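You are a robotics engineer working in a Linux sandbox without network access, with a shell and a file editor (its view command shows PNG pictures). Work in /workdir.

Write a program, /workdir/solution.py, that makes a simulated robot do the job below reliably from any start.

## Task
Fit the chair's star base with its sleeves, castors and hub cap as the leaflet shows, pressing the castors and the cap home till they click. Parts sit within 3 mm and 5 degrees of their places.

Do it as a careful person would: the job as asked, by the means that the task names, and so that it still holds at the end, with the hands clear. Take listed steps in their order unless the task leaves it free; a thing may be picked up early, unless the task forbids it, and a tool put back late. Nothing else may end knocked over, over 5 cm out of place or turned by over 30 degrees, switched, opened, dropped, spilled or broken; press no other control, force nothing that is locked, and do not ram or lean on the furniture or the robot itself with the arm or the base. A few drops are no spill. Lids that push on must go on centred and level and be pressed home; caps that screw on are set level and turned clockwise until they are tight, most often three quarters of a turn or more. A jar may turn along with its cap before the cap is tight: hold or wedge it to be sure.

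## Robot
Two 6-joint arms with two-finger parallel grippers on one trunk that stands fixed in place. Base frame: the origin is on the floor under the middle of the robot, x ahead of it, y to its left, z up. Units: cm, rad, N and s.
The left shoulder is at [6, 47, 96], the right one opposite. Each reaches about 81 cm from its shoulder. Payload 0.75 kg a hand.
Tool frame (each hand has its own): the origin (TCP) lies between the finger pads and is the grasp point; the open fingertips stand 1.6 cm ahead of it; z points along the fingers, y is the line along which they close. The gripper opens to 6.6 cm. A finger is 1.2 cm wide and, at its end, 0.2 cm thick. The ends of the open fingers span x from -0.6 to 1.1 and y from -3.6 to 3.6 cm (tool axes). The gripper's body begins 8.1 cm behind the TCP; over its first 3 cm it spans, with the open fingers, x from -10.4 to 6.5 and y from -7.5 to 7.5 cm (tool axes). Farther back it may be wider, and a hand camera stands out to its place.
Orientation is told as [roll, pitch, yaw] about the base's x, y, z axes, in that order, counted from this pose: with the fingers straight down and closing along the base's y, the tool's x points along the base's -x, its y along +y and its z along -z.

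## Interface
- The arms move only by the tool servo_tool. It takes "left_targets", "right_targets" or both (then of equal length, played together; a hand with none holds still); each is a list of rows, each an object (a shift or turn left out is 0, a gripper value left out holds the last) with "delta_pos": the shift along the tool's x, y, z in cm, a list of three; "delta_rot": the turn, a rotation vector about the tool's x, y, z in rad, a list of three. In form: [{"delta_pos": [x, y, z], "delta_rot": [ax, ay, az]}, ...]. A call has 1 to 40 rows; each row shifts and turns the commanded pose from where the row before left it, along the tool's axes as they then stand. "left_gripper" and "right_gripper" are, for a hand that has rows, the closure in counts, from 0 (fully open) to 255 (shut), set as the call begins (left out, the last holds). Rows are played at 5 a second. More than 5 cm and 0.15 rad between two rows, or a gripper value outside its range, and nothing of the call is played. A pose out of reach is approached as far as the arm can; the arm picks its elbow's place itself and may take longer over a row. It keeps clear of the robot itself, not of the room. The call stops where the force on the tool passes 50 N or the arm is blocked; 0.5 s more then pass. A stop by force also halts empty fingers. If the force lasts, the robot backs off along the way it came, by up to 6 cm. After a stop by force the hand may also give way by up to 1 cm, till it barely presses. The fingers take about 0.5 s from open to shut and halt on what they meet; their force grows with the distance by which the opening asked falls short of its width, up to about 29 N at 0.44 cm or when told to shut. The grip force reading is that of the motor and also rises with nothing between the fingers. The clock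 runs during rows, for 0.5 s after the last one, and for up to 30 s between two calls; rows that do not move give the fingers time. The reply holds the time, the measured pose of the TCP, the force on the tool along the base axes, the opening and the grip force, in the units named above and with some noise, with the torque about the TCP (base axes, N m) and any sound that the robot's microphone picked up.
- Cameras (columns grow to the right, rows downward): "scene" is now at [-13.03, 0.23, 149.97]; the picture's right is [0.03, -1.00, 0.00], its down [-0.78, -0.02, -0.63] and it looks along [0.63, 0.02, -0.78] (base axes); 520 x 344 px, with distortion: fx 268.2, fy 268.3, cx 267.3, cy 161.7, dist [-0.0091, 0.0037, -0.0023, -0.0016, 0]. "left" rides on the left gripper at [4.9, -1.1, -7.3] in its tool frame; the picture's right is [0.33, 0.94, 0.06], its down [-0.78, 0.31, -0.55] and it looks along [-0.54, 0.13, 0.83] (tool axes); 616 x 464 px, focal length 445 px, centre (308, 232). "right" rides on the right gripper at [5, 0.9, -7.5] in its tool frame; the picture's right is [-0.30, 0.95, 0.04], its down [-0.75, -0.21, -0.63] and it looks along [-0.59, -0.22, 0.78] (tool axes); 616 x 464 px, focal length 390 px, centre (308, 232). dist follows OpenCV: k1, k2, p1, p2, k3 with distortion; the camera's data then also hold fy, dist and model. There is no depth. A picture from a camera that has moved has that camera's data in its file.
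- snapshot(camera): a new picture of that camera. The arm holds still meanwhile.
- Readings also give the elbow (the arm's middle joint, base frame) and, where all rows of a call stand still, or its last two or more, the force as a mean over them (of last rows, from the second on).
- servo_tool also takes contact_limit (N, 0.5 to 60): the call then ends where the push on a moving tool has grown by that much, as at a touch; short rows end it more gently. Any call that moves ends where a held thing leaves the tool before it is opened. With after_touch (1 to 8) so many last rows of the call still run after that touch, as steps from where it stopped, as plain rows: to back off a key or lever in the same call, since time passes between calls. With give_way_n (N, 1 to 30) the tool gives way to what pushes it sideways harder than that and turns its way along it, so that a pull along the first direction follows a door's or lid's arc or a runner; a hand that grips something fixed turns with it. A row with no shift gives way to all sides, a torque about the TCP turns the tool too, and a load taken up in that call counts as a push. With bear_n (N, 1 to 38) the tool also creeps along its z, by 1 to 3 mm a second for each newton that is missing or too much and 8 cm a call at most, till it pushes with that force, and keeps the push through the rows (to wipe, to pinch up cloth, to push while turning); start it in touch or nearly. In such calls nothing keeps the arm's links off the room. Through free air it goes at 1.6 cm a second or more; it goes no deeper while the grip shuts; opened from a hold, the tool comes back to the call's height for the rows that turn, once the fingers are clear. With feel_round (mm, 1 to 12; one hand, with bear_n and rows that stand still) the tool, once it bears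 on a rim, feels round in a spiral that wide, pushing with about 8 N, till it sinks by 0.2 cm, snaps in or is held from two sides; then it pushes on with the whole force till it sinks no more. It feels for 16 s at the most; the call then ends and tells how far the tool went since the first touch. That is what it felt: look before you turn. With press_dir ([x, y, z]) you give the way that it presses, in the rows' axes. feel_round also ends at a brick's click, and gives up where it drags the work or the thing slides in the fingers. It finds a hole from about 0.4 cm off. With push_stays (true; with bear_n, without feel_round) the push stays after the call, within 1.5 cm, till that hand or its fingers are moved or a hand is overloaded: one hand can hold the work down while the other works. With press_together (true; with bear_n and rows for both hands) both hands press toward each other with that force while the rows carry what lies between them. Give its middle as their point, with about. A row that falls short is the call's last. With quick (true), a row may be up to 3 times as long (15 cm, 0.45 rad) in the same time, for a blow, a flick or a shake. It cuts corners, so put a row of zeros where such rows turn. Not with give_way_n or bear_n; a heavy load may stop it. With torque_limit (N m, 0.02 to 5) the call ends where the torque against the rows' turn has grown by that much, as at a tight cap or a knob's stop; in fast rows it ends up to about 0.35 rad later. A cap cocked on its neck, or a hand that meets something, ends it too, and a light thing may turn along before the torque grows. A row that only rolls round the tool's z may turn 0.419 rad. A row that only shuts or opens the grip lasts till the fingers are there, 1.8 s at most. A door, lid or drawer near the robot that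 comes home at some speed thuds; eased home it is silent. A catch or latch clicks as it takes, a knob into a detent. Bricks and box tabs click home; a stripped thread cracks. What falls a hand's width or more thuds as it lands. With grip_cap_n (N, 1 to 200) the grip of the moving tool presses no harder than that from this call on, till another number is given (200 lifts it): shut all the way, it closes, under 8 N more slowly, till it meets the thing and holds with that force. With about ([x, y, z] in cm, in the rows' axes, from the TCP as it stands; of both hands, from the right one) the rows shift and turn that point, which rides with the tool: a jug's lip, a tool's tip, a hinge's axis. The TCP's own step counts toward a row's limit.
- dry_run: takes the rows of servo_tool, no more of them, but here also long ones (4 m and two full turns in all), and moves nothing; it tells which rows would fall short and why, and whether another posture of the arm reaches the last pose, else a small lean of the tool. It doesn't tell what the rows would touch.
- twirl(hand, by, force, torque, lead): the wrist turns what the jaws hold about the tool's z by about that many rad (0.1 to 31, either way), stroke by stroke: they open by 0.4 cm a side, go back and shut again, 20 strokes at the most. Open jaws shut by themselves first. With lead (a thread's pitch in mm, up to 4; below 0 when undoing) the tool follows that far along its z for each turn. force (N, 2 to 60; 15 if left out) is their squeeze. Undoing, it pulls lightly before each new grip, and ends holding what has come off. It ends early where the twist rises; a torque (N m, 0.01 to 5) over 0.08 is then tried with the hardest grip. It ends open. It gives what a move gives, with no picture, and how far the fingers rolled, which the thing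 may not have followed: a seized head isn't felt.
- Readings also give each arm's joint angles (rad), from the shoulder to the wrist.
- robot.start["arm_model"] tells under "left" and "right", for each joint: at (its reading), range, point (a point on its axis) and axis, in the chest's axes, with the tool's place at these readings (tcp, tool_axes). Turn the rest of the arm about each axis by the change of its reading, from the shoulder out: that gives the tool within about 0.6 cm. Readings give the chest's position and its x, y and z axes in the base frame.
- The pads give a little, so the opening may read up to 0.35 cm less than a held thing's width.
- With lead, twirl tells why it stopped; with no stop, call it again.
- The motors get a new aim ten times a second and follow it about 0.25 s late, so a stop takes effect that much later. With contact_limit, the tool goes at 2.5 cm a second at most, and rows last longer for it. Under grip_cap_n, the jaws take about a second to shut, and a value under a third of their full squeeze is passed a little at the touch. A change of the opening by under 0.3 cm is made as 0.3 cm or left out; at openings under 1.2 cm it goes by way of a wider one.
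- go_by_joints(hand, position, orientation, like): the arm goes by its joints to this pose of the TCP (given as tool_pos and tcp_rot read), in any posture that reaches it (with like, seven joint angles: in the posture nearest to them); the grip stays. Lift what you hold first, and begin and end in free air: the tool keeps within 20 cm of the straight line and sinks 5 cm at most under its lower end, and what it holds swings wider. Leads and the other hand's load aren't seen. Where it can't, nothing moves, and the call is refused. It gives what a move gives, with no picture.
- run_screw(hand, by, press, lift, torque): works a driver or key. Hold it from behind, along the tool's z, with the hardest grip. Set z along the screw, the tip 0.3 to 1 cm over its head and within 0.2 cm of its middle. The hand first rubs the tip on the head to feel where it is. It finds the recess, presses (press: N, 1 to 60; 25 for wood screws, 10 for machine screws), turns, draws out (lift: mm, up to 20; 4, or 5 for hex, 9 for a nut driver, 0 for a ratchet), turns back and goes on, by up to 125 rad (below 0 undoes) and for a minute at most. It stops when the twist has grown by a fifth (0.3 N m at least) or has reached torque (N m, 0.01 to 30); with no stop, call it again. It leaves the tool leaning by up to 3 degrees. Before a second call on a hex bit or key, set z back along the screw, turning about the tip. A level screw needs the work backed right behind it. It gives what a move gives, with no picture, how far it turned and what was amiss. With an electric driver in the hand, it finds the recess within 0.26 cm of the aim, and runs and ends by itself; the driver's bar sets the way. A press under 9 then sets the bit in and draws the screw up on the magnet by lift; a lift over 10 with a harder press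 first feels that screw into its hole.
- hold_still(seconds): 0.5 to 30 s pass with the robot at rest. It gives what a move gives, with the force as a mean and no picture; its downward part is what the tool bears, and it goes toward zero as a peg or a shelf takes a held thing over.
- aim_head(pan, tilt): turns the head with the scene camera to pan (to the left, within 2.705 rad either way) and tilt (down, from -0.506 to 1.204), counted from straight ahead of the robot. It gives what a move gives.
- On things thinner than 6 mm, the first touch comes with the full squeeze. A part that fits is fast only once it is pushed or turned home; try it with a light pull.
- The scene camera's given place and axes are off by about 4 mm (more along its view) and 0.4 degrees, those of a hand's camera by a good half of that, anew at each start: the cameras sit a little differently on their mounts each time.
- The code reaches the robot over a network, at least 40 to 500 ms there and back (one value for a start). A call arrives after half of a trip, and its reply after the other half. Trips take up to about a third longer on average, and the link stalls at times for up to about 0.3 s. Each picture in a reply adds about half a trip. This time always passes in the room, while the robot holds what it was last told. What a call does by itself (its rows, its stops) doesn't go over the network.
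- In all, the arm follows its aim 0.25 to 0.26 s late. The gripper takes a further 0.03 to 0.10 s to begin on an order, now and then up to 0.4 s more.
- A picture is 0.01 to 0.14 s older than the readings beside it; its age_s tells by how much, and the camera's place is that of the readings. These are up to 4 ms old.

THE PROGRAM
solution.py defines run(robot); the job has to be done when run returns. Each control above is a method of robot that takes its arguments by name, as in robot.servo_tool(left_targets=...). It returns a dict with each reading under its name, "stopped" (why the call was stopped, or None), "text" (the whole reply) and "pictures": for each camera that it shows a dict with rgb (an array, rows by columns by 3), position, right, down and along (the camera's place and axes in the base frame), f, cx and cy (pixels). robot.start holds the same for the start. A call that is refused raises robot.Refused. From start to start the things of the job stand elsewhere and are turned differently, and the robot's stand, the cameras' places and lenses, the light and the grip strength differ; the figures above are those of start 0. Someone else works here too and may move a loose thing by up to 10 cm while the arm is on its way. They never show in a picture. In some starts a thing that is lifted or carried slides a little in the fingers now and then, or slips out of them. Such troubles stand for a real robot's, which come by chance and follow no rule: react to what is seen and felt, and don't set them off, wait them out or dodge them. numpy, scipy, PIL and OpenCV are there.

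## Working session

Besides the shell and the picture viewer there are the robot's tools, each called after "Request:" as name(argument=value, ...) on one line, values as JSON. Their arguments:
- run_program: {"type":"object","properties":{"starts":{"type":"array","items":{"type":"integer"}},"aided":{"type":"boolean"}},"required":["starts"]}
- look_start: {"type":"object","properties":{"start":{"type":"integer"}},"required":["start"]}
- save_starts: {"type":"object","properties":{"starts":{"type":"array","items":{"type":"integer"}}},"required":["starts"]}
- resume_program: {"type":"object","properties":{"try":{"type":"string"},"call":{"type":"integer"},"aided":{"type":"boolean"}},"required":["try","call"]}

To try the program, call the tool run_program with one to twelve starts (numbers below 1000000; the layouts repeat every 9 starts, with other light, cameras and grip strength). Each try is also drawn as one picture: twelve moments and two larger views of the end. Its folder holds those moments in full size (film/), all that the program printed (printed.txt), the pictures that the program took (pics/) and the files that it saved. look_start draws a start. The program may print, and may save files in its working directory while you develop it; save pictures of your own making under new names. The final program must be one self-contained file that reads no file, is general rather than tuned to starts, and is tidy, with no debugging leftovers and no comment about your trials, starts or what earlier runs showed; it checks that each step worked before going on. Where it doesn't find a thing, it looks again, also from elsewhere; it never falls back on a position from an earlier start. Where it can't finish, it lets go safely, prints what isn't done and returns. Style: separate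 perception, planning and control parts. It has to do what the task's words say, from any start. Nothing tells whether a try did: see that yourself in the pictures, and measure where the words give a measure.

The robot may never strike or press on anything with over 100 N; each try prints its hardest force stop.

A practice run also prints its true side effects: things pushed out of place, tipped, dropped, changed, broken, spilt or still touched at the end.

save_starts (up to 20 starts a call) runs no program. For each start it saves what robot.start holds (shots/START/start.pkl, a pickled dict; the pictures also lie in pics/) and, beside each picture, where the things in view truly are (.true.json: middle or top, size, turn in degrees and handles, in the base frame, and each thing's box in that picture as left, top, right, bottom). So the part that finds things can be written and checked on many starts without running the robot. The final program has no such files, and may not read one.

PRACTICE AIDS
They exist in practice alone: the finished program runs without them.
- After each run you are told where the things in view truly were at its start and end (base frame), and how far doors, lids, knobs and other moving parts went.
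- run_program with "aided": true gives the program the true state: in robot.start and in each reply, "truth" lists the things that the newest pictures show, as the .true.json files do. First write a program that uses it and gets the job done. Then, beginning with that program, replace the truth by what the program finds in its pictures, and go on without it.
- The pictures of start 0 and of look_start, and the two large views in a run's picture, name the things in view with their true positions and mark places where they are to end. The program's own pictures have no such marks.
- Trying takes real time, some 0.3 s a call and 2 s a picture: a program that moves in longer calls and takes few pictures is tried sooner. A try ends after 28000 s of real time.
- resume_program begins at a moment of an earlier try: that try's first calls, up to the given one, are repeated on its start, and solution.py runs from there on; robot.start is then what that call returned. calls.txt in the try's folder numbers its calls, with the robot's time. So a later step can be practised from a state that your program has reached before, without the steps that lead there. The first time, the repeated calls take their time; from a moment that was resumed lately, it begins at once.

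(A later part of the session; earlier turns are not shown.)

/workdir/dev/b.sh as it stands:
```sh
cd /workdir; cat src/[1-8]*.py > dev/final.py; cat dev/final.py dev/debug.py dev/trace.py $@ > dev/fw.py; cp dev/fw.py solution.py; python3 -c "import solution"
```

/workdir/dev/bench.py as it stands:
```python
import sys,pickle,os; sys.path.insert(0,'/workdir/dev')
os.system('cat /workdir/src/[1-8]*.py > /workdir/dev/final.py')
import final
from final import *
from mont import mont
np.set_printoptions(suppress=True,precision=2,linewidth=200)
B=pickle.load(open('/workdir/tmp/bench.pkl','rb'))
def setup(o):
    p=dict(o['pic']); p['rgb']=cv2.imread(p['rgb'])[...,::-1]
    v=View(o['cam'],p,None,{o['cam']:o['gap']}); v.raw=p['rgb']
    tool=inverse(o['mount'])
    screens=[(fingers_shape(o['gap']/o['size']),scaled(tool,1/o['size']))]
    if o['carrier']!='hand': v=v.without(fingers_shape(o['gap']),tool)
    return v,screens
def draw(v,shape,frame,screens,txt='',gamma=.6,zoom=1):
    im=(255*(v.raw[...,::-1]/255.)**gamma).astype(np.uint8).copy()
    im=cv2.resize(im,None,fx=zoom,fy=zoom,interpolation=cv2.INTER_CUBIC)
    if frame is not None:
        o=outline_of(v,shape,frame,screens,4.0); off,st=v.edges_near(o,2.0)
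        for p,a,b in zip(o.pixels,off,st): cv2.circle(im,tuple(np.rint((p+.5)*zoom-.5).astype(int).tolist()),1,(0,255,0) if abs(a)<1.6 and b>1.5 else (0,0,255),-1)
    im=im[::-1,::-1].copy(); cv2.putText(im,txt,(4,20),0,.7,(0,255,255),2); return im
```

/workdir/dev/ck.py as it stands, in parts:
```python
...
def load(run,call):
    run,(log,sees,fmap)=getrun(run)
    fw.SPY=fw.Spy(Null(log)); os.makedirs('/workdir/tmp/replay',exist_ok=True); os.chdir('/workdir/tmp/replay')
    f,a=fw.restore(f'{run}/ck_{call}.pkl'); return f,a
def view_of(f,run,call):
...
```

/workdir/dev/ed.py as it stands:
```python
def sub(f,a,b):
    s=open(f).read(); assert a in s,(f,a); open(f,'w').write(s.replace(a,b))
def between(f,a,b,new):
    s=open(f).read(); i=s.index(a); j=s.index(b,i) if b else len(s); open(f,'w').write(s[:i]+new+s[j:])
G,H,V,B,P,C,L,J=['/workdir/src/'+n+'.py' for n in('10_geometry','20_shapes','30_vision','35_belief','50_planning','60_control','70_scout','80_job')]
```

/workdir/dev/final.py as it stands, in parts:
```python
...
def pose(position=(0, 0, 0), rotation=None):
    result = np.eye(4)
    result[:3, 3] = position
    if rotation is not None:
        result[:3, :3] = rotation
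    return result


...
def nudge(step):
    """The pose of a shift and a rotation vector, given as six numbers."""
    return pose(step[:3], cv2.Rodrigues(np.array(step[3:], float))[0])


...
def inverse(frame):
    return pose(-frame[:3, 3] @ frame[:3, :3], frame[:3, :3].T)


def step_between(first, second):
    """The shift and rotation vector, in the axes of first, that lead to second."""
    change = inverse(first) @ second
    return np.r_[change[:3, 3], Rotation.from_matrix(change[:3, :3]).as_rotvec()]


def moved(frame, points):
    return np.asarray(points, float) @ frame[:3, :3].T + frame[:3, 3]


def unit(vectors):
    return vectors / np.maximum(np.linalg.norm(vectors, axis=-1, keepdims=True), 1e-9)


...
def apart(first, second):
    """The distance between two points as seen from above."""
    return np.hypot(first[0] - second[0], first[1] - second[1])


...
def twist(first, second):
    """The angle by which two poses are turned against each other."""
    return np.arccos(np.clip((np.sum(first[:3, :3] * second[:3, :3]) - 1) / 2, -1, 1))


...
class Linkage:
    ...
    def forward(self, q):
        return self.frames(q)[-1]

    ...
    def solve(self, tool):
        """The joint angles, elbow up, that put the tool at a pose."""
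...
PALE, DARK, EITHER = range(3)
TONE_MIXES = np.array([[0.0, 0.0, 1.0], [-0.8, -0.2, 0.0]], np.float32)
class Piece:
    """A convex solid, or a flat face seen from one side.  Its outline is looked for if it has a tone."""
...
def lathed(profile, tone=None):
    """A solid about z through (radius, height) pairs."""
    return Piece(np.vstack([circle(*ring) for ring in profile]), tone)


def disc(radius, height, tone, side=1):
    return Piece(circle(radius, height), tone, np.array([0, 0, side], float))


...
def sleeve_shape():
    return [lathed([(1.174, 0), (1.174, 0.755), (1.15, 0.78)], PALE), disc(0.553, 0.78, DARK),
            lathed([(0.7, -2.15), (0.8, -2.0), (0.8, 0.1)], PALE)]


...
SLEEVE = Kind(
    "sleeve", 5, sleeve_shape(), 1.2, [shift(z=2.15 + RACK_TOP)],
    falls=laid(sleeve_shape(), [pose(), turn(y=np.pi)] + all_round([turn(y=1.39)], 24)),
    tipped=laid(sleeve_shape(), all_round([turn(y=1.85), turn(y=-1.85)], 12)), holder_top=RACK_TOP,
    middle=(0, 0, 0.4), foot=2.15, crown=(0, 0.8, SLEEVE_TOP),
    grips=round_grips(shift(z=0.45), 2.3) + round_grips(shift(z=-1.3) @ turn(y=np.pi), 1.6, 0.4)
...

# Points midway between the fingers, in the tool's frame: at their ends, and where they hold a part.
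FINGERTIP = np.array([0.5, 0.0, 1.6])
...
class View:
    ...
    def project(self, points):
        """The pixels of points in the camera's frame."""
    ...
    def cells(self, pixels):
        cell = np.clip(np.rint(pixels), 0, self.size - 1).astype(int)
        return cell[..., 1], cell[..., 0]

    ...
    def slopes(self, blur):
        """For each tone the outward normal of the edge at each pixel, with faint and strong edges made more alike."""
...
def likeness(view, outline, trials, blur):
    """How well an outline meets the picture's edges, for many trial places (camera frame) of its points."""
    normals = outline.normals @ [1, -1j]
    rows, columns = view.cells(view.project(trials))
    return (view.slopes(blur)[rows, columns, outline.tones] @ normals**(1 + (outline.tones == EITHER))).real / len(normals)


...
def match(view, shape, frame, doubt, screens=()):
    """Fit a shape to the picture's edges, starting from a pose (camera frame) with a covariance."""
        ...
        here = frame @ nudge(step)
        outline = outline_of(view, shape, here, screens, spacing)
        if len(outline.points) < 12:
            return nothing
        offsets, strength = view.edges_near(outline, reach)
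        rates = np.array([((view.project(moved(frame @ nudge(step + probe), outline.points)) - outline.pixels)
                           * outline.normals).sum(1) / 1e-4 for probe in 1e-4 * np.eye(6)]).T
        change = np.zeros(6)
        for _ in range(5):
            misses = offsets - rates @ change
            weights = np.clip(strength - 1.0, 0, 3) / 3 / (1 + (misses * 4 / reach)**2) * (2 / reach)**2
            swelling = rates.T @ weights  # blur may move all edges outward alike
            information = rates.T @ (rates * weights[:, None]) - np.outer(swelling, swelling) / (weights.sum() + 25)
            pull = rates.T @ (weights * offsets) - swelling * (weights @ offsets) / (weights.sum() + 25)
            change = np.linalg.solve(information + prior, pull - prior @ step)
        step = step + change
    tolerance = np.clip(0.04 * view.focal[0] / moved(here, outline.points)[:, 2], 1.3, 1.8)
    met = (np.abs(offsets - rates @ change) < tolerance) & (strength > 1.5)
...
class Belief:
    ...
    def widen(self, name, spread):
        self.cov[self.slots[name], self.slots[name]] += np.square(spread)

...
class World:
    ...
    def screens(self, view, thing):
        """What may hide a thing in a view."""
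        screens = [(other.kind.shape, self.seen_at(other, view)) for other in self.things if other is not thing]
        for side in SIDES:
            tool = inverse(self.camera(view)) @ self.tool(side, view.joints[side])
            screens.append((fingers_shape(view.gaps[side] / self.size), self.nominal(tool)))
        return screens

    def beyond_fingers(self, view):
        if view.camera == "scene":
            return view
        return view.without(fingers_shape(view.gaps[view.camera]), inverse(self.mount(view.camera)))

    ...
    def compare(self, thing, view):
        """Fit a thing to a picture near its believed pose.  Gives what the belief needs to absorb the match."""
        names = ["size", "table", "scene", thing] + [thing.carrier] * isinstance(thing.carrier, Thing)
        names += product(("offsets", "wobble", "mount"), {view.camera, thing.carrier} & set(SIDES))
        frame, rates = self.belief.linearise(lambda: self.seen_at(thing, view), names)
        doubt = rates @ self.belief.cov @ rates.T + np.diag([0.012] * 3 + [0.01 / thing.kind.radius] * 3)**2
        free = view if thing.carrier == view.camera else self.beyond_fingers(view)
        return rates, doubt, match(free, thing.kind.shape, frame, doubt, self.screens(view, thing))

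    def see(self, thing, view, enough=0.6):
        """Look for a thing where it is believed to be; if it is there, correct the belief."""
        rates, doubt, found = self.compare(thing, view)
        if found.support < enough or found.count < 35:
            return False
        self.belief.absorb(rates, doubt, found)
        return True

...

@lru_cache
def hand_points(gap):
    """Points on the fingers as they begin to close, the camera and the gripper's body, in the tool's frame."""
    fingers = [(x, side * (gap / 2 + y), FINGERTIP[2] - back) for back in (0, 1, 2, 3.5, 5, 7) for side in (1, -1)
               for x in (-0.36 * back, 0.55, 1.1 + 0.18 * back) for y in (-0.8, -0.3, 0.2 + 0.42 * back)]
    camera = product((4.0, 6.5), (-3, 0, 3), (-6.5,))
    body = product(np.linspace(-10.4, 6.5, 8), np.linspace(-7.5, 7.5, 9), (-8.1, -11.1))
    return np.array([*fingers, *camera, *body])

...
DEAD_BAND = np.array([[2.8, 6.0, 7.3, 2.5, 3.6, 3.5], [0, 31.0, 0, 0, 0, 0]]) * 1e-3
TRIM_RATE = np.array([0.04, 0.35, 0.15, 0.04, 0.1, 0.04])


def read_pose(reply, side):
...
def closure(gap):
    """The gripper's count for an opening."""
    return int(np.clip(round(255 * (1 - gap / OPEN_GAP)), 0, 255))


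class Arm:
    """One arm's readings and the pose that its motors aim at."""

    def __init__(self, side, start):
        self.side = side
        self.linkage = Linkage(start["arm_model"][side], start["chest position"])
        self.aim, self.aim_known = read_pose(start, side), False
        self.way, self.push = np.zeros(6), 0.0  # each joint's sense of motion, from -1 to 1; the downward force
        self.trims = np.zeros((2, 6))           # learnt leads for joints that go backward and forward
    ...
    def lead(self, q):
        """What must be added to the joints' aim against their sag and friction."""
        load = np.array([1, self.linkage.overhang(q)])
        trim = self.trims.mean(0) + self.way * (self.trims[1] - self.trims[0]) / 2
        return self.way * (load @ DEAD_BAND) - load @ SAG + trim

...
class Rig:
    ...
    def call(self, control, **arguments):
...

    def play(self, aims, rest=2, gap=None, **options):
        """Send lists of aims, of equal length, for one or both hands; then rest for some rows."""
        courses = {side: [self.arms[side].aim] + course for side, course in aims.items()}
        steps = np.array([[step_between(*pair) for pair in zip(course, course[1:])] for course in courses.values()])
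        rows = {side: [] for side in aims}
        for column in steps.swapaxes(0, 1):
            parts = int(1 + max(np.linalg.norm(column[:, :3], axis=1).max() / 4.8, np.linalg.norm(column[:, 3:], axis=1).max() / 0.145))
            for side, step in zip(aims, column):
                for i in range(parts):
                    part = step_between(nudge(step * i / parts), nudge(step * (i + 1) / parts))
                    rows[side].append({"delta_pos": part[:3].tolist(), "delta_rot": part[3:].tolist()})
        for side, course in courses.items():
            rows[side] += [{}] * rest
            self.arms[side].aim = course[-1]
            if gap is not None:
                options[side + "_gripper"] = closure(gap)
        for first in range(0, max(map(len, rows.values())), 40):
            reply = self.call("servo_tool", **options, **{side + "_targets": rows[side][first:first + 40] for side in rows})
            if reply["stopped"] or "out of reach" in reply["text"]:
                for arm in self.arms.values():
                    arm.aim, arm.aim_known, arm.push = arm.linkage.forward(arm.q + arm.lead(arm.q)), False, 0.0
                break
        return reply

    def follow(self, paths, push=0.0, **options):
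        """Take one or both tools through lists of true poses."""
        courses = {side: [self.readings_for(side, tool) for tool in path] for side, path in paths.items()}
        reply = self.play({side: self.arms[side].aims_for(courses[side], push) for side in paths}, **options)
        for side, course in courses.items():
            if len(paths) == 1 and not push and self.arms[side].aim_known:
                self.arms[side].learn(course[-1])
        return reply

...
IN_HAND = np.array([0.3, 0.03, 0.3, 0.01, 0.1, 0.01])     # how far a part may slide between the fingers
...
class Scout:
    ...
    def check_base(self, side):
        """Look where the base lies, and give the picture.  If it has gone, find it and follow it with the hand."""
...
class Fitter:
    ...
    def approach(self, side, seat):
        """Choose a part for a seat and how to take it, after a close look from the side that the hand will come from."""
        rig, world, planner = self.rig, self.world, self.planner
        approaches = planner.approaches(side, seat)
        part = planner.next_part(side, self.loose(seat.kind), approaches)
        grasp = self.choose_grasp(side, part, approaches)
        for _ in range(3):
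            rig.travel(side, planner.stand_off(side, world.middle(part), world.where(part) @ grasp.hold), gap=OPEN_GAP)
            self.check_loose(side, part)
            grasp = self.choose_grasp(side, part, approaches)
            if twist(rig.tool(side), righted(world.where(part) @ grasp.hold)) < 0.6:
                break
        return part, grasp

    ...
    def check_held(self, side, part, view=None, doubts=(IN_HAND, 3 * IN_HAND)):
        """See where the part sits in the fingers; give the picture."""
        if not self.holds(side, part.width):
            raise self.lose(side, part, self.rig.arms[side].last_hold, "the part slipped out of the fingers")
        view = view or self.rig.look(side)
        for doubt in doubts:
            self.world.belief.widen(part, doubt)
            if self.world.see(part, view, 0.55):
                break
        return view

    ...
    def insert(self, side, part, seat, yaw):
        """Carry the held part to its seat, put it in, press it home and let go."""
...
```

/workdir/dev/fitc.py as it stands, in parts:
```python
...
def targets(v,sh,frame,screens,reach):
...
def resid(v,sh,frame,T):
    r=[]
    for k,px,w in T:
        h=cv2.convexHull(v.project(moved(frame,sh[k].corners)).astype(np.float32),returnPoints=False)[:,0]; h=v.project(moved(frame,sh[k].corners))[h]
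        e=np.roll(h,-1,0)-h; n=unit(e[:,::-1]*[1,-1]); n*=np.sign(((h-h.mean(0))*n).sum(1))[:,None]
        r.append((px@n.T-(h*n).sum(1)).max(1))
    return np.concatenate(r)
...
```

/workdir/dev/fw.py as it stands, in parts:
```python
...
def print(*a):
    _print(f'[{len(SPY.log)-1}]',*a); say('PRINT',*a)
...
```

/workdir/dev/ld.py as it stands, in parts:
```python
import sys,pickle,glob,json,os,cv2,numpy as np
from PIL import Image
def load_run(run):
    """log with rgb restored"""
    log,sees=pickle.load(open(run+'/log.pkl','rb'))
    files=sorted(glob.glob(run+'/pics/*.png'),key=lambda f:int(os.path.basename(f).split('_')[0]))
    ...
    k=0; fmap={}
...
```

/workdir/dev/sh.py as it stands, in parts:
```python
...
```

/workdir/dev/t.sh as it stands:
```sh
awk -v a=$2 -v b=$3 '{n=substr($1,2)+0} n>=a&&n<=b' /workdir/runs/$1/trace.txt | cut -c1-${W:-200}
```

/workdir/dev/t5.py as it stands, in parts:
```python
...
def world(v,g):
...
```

View /workdir/tmp/m1.png

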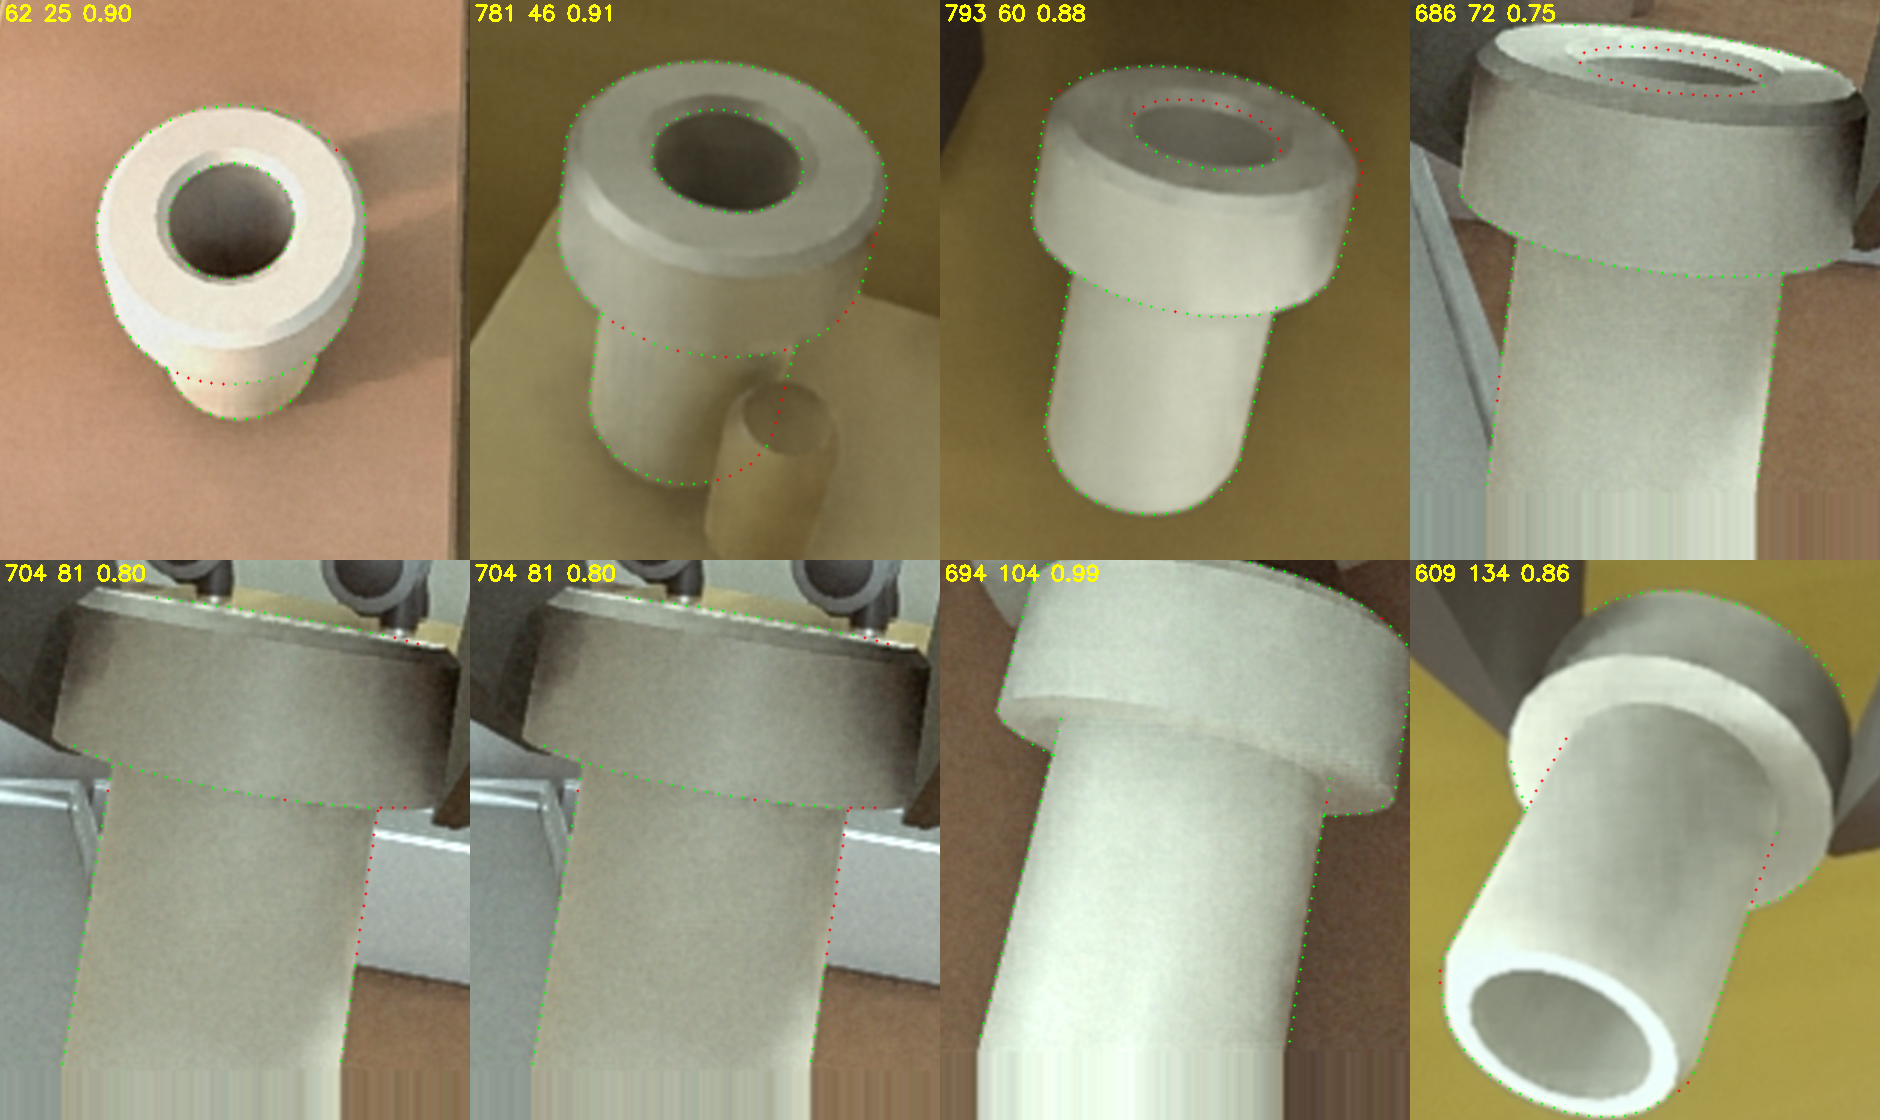

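```bash
cd /workdir && cat > dev/fits.py <<'E'
import sys; sys.path.insert(0,'/workdir/dev')
from fitc import *
B=pickle.load(open('/workdir/tmp/bench2.pkl','rb'))
Q0=dict(h1=.72,r2=1.07,h2=.82,rb=.553,hb=.75,rt=.8,z1=-2.0,r0=.7,z0=-2.15,rl=.55)
def shp(p,tone=PALE,low=True):
    return [lathed([(1.174,0),(1.174,p['h1']),(p['r2'],p['h2'])],tone),disc(p['rb'],p['h2'],DARK),lathed([(p['r0'],p['z0']),(p['rt'],p['z1']),(p['rt'],.1)],tone)]+[disc(p['rl'],p['z0'],DARK,-1)]*low
if __name__=='__main__':
    rng=np.random.default_rng(0); ok=[i for i,o in enumerate(B) if not o['entered'] and o['frame'][2,3]<13 and o['support']>.75]
    side=[i for i in ok if unit(inverse(B[i]['frame'])[:3,3])[2]<.65]; idx=list(rng.choice(side,60,replace=False))+list(rng.choice([i for i in ok if i not in side],120,replace=False))+[i for i in side if inverse(B[i]['frame'])[2,3]<-3]
    S=[setup(B[i]) for i in idx]; F=[B[i]['frame']@nudge(B[i]['step']) for i in idx]; p=dict(Q0); names=list(p); wide=np.diag([.1,.1,.1,.05,.05,.01])**2
    for it,reach in enumerate((5,4,4,3,3,3,2.5,2,2)):
        sh=shp(p); shs=[shp({**p,n:p[n]+1e-3}) for n in names]
        H=np.eye(len(names))/.1**2; g=-H@np.array([p[n]-Q0[n] for n in names]); keep=[]; sq=[]
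        for (v,s),f in zip(S,F):
            T=targets(v,sh,f,s,reach); r=resid(v,sh,f,T); w=np.concatenate([t[2] for t in T])/(1+(r*4/reach)**2)
            D=np.array([(resid(v,x,f,T)-r)/1e-3 for x in shs]).T; C=np.array([(resid(v,sh,f@nudge(e),T)-r)/1e-4 for e in 1e-4*np.eye(6)]).T
            CC=np.linalg.inv(C.T@(C*w[:,None])+np.linalg.inv(wide)); AC=D.T@(C*w[:,None]); cr=C.T@(w*r)
            H+=D.T@(D*w[:,None])-AC@CC@AC.T; g+=-(D.T@(w*r))+AC@CC@cr; keep.append((CC,AC,cr)); sq.append(np.median(np.abs(r)))
        d=np.linalg.solve(H,g); p={n:p[n]+x for n,x in zip(names,d)}
        F=[f@nudge(-CC@(cr+AC.T@d)) for f,(CC,AC,cr) in zip(F,keep)]
        print(it,round(np.mean(sq),3),{n:round(float(x),3) for n,x in p.items()},flush=True)
    pickle.dump(p,open('/workdir/tmp/fits.pkl','wb'))
E
python3 dev/fits.py | tail -3
cat > tmp/b13.py <<'E'
import sys; sys.path.insert(0,'/workdir/dev')
from fits import *
cv2.setNumThreads(1)
p=pickle.load(open('/workdir/tmp/fits.pkl','rb'))
V=dict(old=SLEEVE.shape,new=shp(p),either=shp(p,EITHER),both=shp(p)+shp(p,EITHER)[::2]); rng=np.random.default_rng(0)
I=[i for i,o in enumerate(B) if not o['entered'] and (o['support']<.8 or i%12==0)]
S={i:setup(B[i]) for i in I}; F={i:B[i]['frame']@nudge(B[i]['step']*(B[i]['support']>.6)) for i in I}
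wide=np.diag([.2,.2,.2,.06,.06,.02])**2
D={i:rng.multivariate_normal(np.zeros(6),B[i]['doubt']*.6,3) for i in I}
for k in sys.argv[1:]:
    sh=V[k]; sc=[]; su=[]; off=[]
    for i in I:
        v,s=S[i]; t=[]
        for d in D[i]:
            f=F[i]@nudge(d); m=match(v,sh,f,B[i]['doubt'],s); t.append(moved(inverse(F[i])@f@nudge(m.step),[0,0,-2.15])+[0,0,2.15]); su.append(m.support)
        sc.append(np.linalg.norm(np.ptp(t,axis=0))); off+=t
    print(k,len(I),'scatter',np.percentile(sc,[50,75,90,95,100]).round(3).tolist(),'support',np.percentile(su,[0,2,10,50]),'off',np.median(off,0).round(3).tolist(),(np.linalg.norm(off,axis=1)>.25).sum(),[i for i,x in zip(I,sc) if x>.2],flush=True)
E
(OMP_NUM_THREADS=1 python3 tmp/b13.py old new & sleep 2; OMP_NUM_THREADS=1 python3 tmp/b13.py either both; wait)
```

```text
Shell command timed out.
Tool interaction exceeded 880.0 seconds.
```

```bash

```

```text
(no output)
```

```bash
ps aux --sort=-rss | head -8; free -m; df -h /workdir | tail -1; cd /workdir; python3 -c "
import pickle; print({k:round(float(v),3) for k,v in pickle.load(open('tmp/fits.pkl','rb')).items()})"
```

```text
USER       PID %CPU %MEM    VSZ   RSS TTY      STAT START   TIME COMMAND
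root         1  0.3  0.3  64672 12656 ?        S<Ll 11:45   2:05 /process_api --firecracker-init --addr 0.0.0.0:2024 --max-ws-buffer-size 32768 --block-local-connections --log-vsock-port 5002 --control-vsock-port 5001 --listen-vsock-port 2024 --tcp-readiness-only --auth-required
agent     9720  0.0  0.1   5392  4276 ?        Ss   22:07   0:00 bash /dev/fd/3
agent     9734  0.0  0.1   7112  4212 ?        R    22:08   0:00 ps aux --sort=-rss
agent     9735  0.0  0.0   7696  3236 ?        S    22:08   0:00 head -8
agent     9730  0.0  0.0   5392  2576 ?        S    22:08   0:00 bash /dev/fd/3
agent     9731  0.0  0.0   5392  2224 ?        S    22:08   0:00 bash /dev/fd/3
               total        used        free      shared  buff/cache   available
Mem:            3983         283        3790          13          67        3700
Swap:              0           0           0
/dev/vda        252G   17G   65G  21% /
{'h1': 0.803, 'r2': 1.07, 'h2': 0.808, 'rb': 0.555, 'hb': 0.75, 'rt': 0.796, 'z1': -1.972, 'r0': 0.708, 'z0': -2.169, 'rl': 0.552}
```

```bash
cd /workdir && sed -i 's/S={i:setup(B\[i\]) for i in I}; //; s/v,s=S\[i\]/v,s=setup(B[i])/' tmp/b13.py && (OMP_NUM_THREADS=1 timeout 400 python3 tmp/b13.py old new & sleep 2; OMP_NUM_THREADS=1 timeout 400 python3 tmp/b13.py either both; wait)
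```

```text
old 156 scatter [0.018, 0.048, 0.191, 0.315, 3.235] support [0.37 0.53 0.7  0.82] off [0.0, 0.0, -0.0] 27 [0, 192, 511, 516, 576, 588, 667, 684, 696, 701, 704, 725, 728, 743, 1107]
either 156 scatter [0.016, 0.05, 0.187, 0.287, 0.607] support [0.45 0.71 0.84 0.95] off [0.031, 0.005, -0.086] 23 [0, 192, 506, 513, 516, 554, 588, 673, 684, 725, 726, 727, 728, 743]
new 156 scatter [0.018, 0.049, 0.2, 0.348, 3.314] support [0.36 0.54 0.69 0.84] off [0.025, 0.005, -0.077] 26 [0, 192, 513, 516, 528, 588, 669, 684, 701, 703, 704, 717, 725, 728, 743, 1107]
both 156 scatter [0.014, 0.039, 0.163, 0.286, 4.204] support [0.44 0.7  0.8  0.89] off [0.029, 0.005, -0.084] 23 [0, 192, 513, 588, 612, 669, 684, 726, 743, 811]
```

```bash
cd /workdir && python3 - <<'E'
import sys; sys.path.insert(0,'dev')
from ed import *
sub(H,'''            lathed([(0.7, -2.15), (0.8, -2.0), (0.8, 0.1)], PALE)]''','''            lathed([(0.7, -2.15), (0.8, -2.0), (0.8, 0.1)], PALE), disc(0.553, -2.15, DARK, -1)]''')
sub(H,'''# Points midway between the fingers''','''
@lru_cache
def shaded_shape(kind):
    """Between the fingers a pale part may be darker than what is behind it."""
    return [Piece(piece.corners, EITHER if piece.tone == PALE else piece.tone, piece.facing) for piece in kind.shape]


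# Points midway between the fingers''')
sub(B,'''        free = view if thing.carrier == view.camera else self.beyond_fingers(view)
        return rates, doubt, match(free, thing.kind.shape, frame, doubt, self.screens(view, thing))
''','''        screens = self.screens(view, thing)
        if thing.carrier == view.camera:
            return rates, doubt, match(view, shaded_shape(thing.kind), frame, doubt, screens)
        return rates, doubt, match(self.beyond_fingers(view), thing.kind.shape, frame, doubt, screens)
''')
sub(J,"if self.world.see(part, view, 0.55):","if self.world.see(part, view, 0.7):")
sub(J,'''        for _ in range(3):
            self.check_held(side, part, self.scout.check_base(side))''','''        for _ in range(5):
            self.check_held(side, part, self.scout.check_base(side))''')
E
awk 'length>120 {print FILENAME":"FNR": "$0}' src/*.py; bash dev/t.sh 024_start128 346 362 | cut -c1-200
```

```text
src/30_vision.py:74:         fall = np.dstack([fall @ TONE_MIXES.T, 0.8 * np.linalg.norm(fall, axis=-1)])[np.arange(len(fall)), :, outline.tones]
src/30_vision.py:134:     return (view.slopes(blur)[rows, columns, outline.tones] @ normals**(1 + (outline.tones == EITHER))).real / len(normals)
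src/30_vision.py:208:             found += [(scores[i], pose(grid[i] + [x, y, 0]) @ rest) for i in np.flatnonzero(scores >= np.maximum(tops, 0.2))]
src/30_vision.py:212:         place = next((poses for poses in places if apart(middle, moved(poses[0], kind.middle)) < 1.5 * kind.radius), None)
src/60_control.py:106:             parts = int(1 + max(np.linalg.norm(column[:, :3], axis=1).max() / 4.8, np.linalg.norm(column[:, 3:], axis=1).max() / 0.145))
src/60_control.py:117:             reply = self.call("servo_tool", **options, **{side + "_targets": rows[side][first:first + 40] for side in rows})
src/80_job.py:137:         """Choose a part for a seat and how to take it, after a close look from the side that the hand will come from."""
[346 725s]    see castor table right ok 0.98 305 step [0.05 0.01 0.04] [-0.2 -0.1 -0.3] at [ 49.18 -32.03  77.95] yaw 5.5 
[347 729s]    right 5 to [ 50.5 -31.9  82.2] err [ 0.06  0.04 -0.05] rot 0.3  F [1. 0. 2.] gap 6.59
[348 729s]    see castor table right ok 0.99 302 step [0.02 0.01 0.03] [-0.1 -0.  -0.1] at [ 49.2  -32.02  77.97] yaw 5.3 
[350 735s]    right 6 to [ 50.6 -31.9  86.2] err [0.02 0.09 0.01] rot 0.3  F [-0. -0. -4.] gap 4.41
[351 735s]    see castor hand right ok 0.55 229 step [-0.43  0.01 -1.4 ] [0.2 7.  1.6] at [ 48.67 -31.95  80.65] yaw 7.2 local [ 3.01 -0.02  5.04] up [-24.26   0.09]
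[352 740s]    right 14 to [ 47.5 -22.6  92.2] err [ 0.03 -0.01  0.21] rot 0.1  F [1. 1. 1.] gap 4.41
[353 740s]    see base table right ok 0.94 271 step [ 0.06  0.08 -0.1 ] [ 0.  -0.1  0. ] at [51.89  7.37 74.97] yaw -166.7 
[353 740s]    see castor hand right ok 0.98 285 step [ 0.6  -0.05 -1.  ] [ -0.1 -10.   -1.7] at [ 47.49 -22.68  85.7 ] yaw 35.3 local [ 2.84 -0.05  6.14] up [-14.24   0.15]
[354 743s]    right 6 to [ 50.9 -15.5  92.5] err [-0.01 -0.03  0.07] rot 0.2  F [-5. -4. -2.] gap 4.41
[355 744s]    right 3 to [ 50.9 -15.5  90.8] err [-0.02 -0.03 -0.05] rot 0.0  F [1. 1. 1.] gap 4.41
[356 744s]    see castor hand right ok 0.95 301 step [-0.03 -0.   -0.05] [ 0.  -0.  -0.3] at [ 49.89 -16.32  84.03] yaw 35.0 local [ 2.88 -0.05  6.18] up [-14.24   0.15]
[356 744s]    see base table right ok 1.0 277 step [ 0.   -0.   -0.03] [-0. -0. -0.] at [51.88  7.37 74.97] yaw -166.7 
[357 747s]    right 4 to [ 50.9 -15.5  89.6] err [-0.01 -0.13 -0.31] rot 0.3  F [-0. -0.  1.] gap 4.41
[358 748s]    right 1 to [ 50.9 -15.5  89.6] err [-0.03 -0.05 -0.26] rot 0.3  F [ 1.  0. -2.] gap 4.41
[359 751s]    right 6 to [ 50.9 -15.5  88. ] err [-0.01 -0.   -0.18] rot 0.3  F [-0. -0.  2.] gap 4.41
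[360 751s]    see castor hand right ok 0.97 301 step [-0.01 -0.    0.  ] [ 0.   0.1 -0.1] at [ 49.88 -16.28  81.16] yaw 35.2 local [ 2.89 -0.05  6.17] up [-14.39   0.13]
[360 751s] HEIGHT 1.11 castor of leg 2 tip [-0.05  0.  ]
[361 753s]    right 4 to [ 50.9 -15.5  86.8] err [-0.02 -0.01  0.18] rot 0.2 push 6 F [ 4.  2. 12.] gap 4.41
[362 755s]   !! servo_tool  heard: snap
[362 755s]    right 3 to [ 50.9 -15.5  86.8] err [-0.07 -0.06  0.09] rot 0.6 push 14 F [ 5.  3. 12.] gap 4.41
```

```bash
cd /workdir && python3 - <<'E'
import sys; sys.path.insert(0,'dev')
from ed import *
sub(V,'''        fall = np.dstack([fall @ TONE_MIXES.T, 0.8 * np.linalg.norm(fall, axis=-1)])[np.arange(len(fall)), :, outline.tones]
''','''        tones = np.dstack([fall @ TONE_MIXES.T, 0.8 * np.linalg.norm(fall, axis=-1)])
        fall = tones[np.arange(len(tones)), :, outline.tones]
''')
sub(V,'''    normals = outline.normals @ [1, -1j]
    rows, columns = view.cells(view.project(trials))
    return (view.slopes(blur)[rows, columns, outline.tones] @ normals**(1 + (outline.tones == EITHER))).real / len(normals)
''','''    normals = (outline.normals @ [1, -1j])**(1 + (outline.tones == EITHER))
    rows, columns = view.cells(view.project(trials))
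    return (view.slopes(blur)[rows, columns, outline.tones] @ normals).real / len(normals)
''')
between(V,"            found += [(scores[i]",None,'''            peaks = np.flatnonzero(scores >= np.maximum(tops, 0.2))
            found += [(scores[i], pose(grid[i] + [x, y, 0]) @ rest) for i in peaks]
    places = {}
    for _, frame in sorted(found, key=lambda entry: -entry[0])[:1500]:
        middle = tuple(moved(frame, kind.middle))
        poses = places.setdefault(next((place for place in places if apart(middle, place) < 1.5 * kind.radius), middle), [])
        if len(poses) < 3 and all(twist(frame, other) > 0.3 for other in poses):
            poses.append(frame)
    return list(places.values())


'''.replace('''        poses = places.setdefault(next((place for place in places if apart(middle, place) < 1.5 * kind.radius), middle), [])
''','''        place = next((place for place in places if apart(middle, place) < 1.5 * kind.radius), middle)
        poses = places.setdefault(place, [])
'''))
between(C,"    def play(","    def follow(",'''    def play(self, aims, rest=2, gap=None, **options):
        """Send lists of aims, of equal length, for one or both hands; then rest for some rows."""
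        courses = [[self.arms[side].aim] + course for side, course in aims.items()]
        targets = {}
        for side, course, rows in zip(aims, courses, rows_along(courses)):
            targets[side + "_targets"], self.arms[side].aim = rows + [{}] * rest, course[-1]
            if gap is not None:
                options[side + "_gripper"] = closure(gap)
        for first in range(0, max(map(len, targets.values())), ROWS_PER_CALL):
            portion = {name: rows[first:first + ROWS_PER_CALL] for name, rows in targets.items()}
            reply = self.call("servo_tool", **portion, **options)
            if reply["stopped"] or "out of reach" in reply["text"]:
                for arm in self.arms.values():
                    arm.aim, arm.aim_known, arm.push = arm.linkage.forward(arm.q + arm.lead(arm.q)), False, 0.0
                break
        return reply

''')
sub(C,'''class Arm:''','''def rows_along(courses):
    """For each list of poses the rows that lead along it, in step with the others."""
    rows = [[] for _ in courses]
    for steps in zip(*([step_between(*pair) for pair in zip(course, course[1:])] for course in courses)):
        parts = int(1 + (np.linalg.norm(np.reshape(steps, (-1, 2, 3)), axis=-1) / LONGEST_ROW).max())
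        for (own, step), i in product(zip(rows, steps), range(parts)):
            part = step_between(nudge(step * i / parts), nudge(step * (i + 1) / parts))
            own.append({"delta_pos": part[:3].tolist(), "delta_rot": part[3:].tolist()})
    return rows


class Arm:''')
sub(C,'''TRIM_RATE = np.array([0.04, 0.35, 0.15, 0.04, 0.1, 0.04])
''','''TRIM_RATE = np.array([0.04, 0.35, 0.15, 0.04, 0.1, 0.04])
ROWS_PER_CALL, LONGEST_ROW = 40, (4.8, 0.145)
''')
sub(J,"Choose a part for a seat and how to take it, after a close look from the side that the hand will come from.","Choose a part for a seat and how to take it, after a close look from where the hand will come.")
E
bash dev/b.sh; cat > tmp/a.py <<'E'
import sys; sys.path.insert(0,'/workdir/dev')
from ck import *
run='024_start128'; f,a=load(run,350); side,part=a[:2]; v=view_of(f,run,351); w=f.world
for d in (1,3,3):
    w.belief.widen(part,d*IN_HAND); m=w.compare(part,v)[-1]; fw._print(d,m.support,m.count,m.step)
E
timeout 200 python3 tmp/a.py; python3 dev/sh.py 024_start128 3 1 348 351 353
```

```text
1 0.5545851528384279 229 [-0.43  0.01 -1.4   0.    0.12  0.03]
3 0.9909502262443439 221 [ 0.06 -0.03 -2.44  0.   -0.05 -0.  ]
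3 0.9909502262443439 221 [ 0.06 -0.03 -2.44  0.   -0.05 -0.  ]
```

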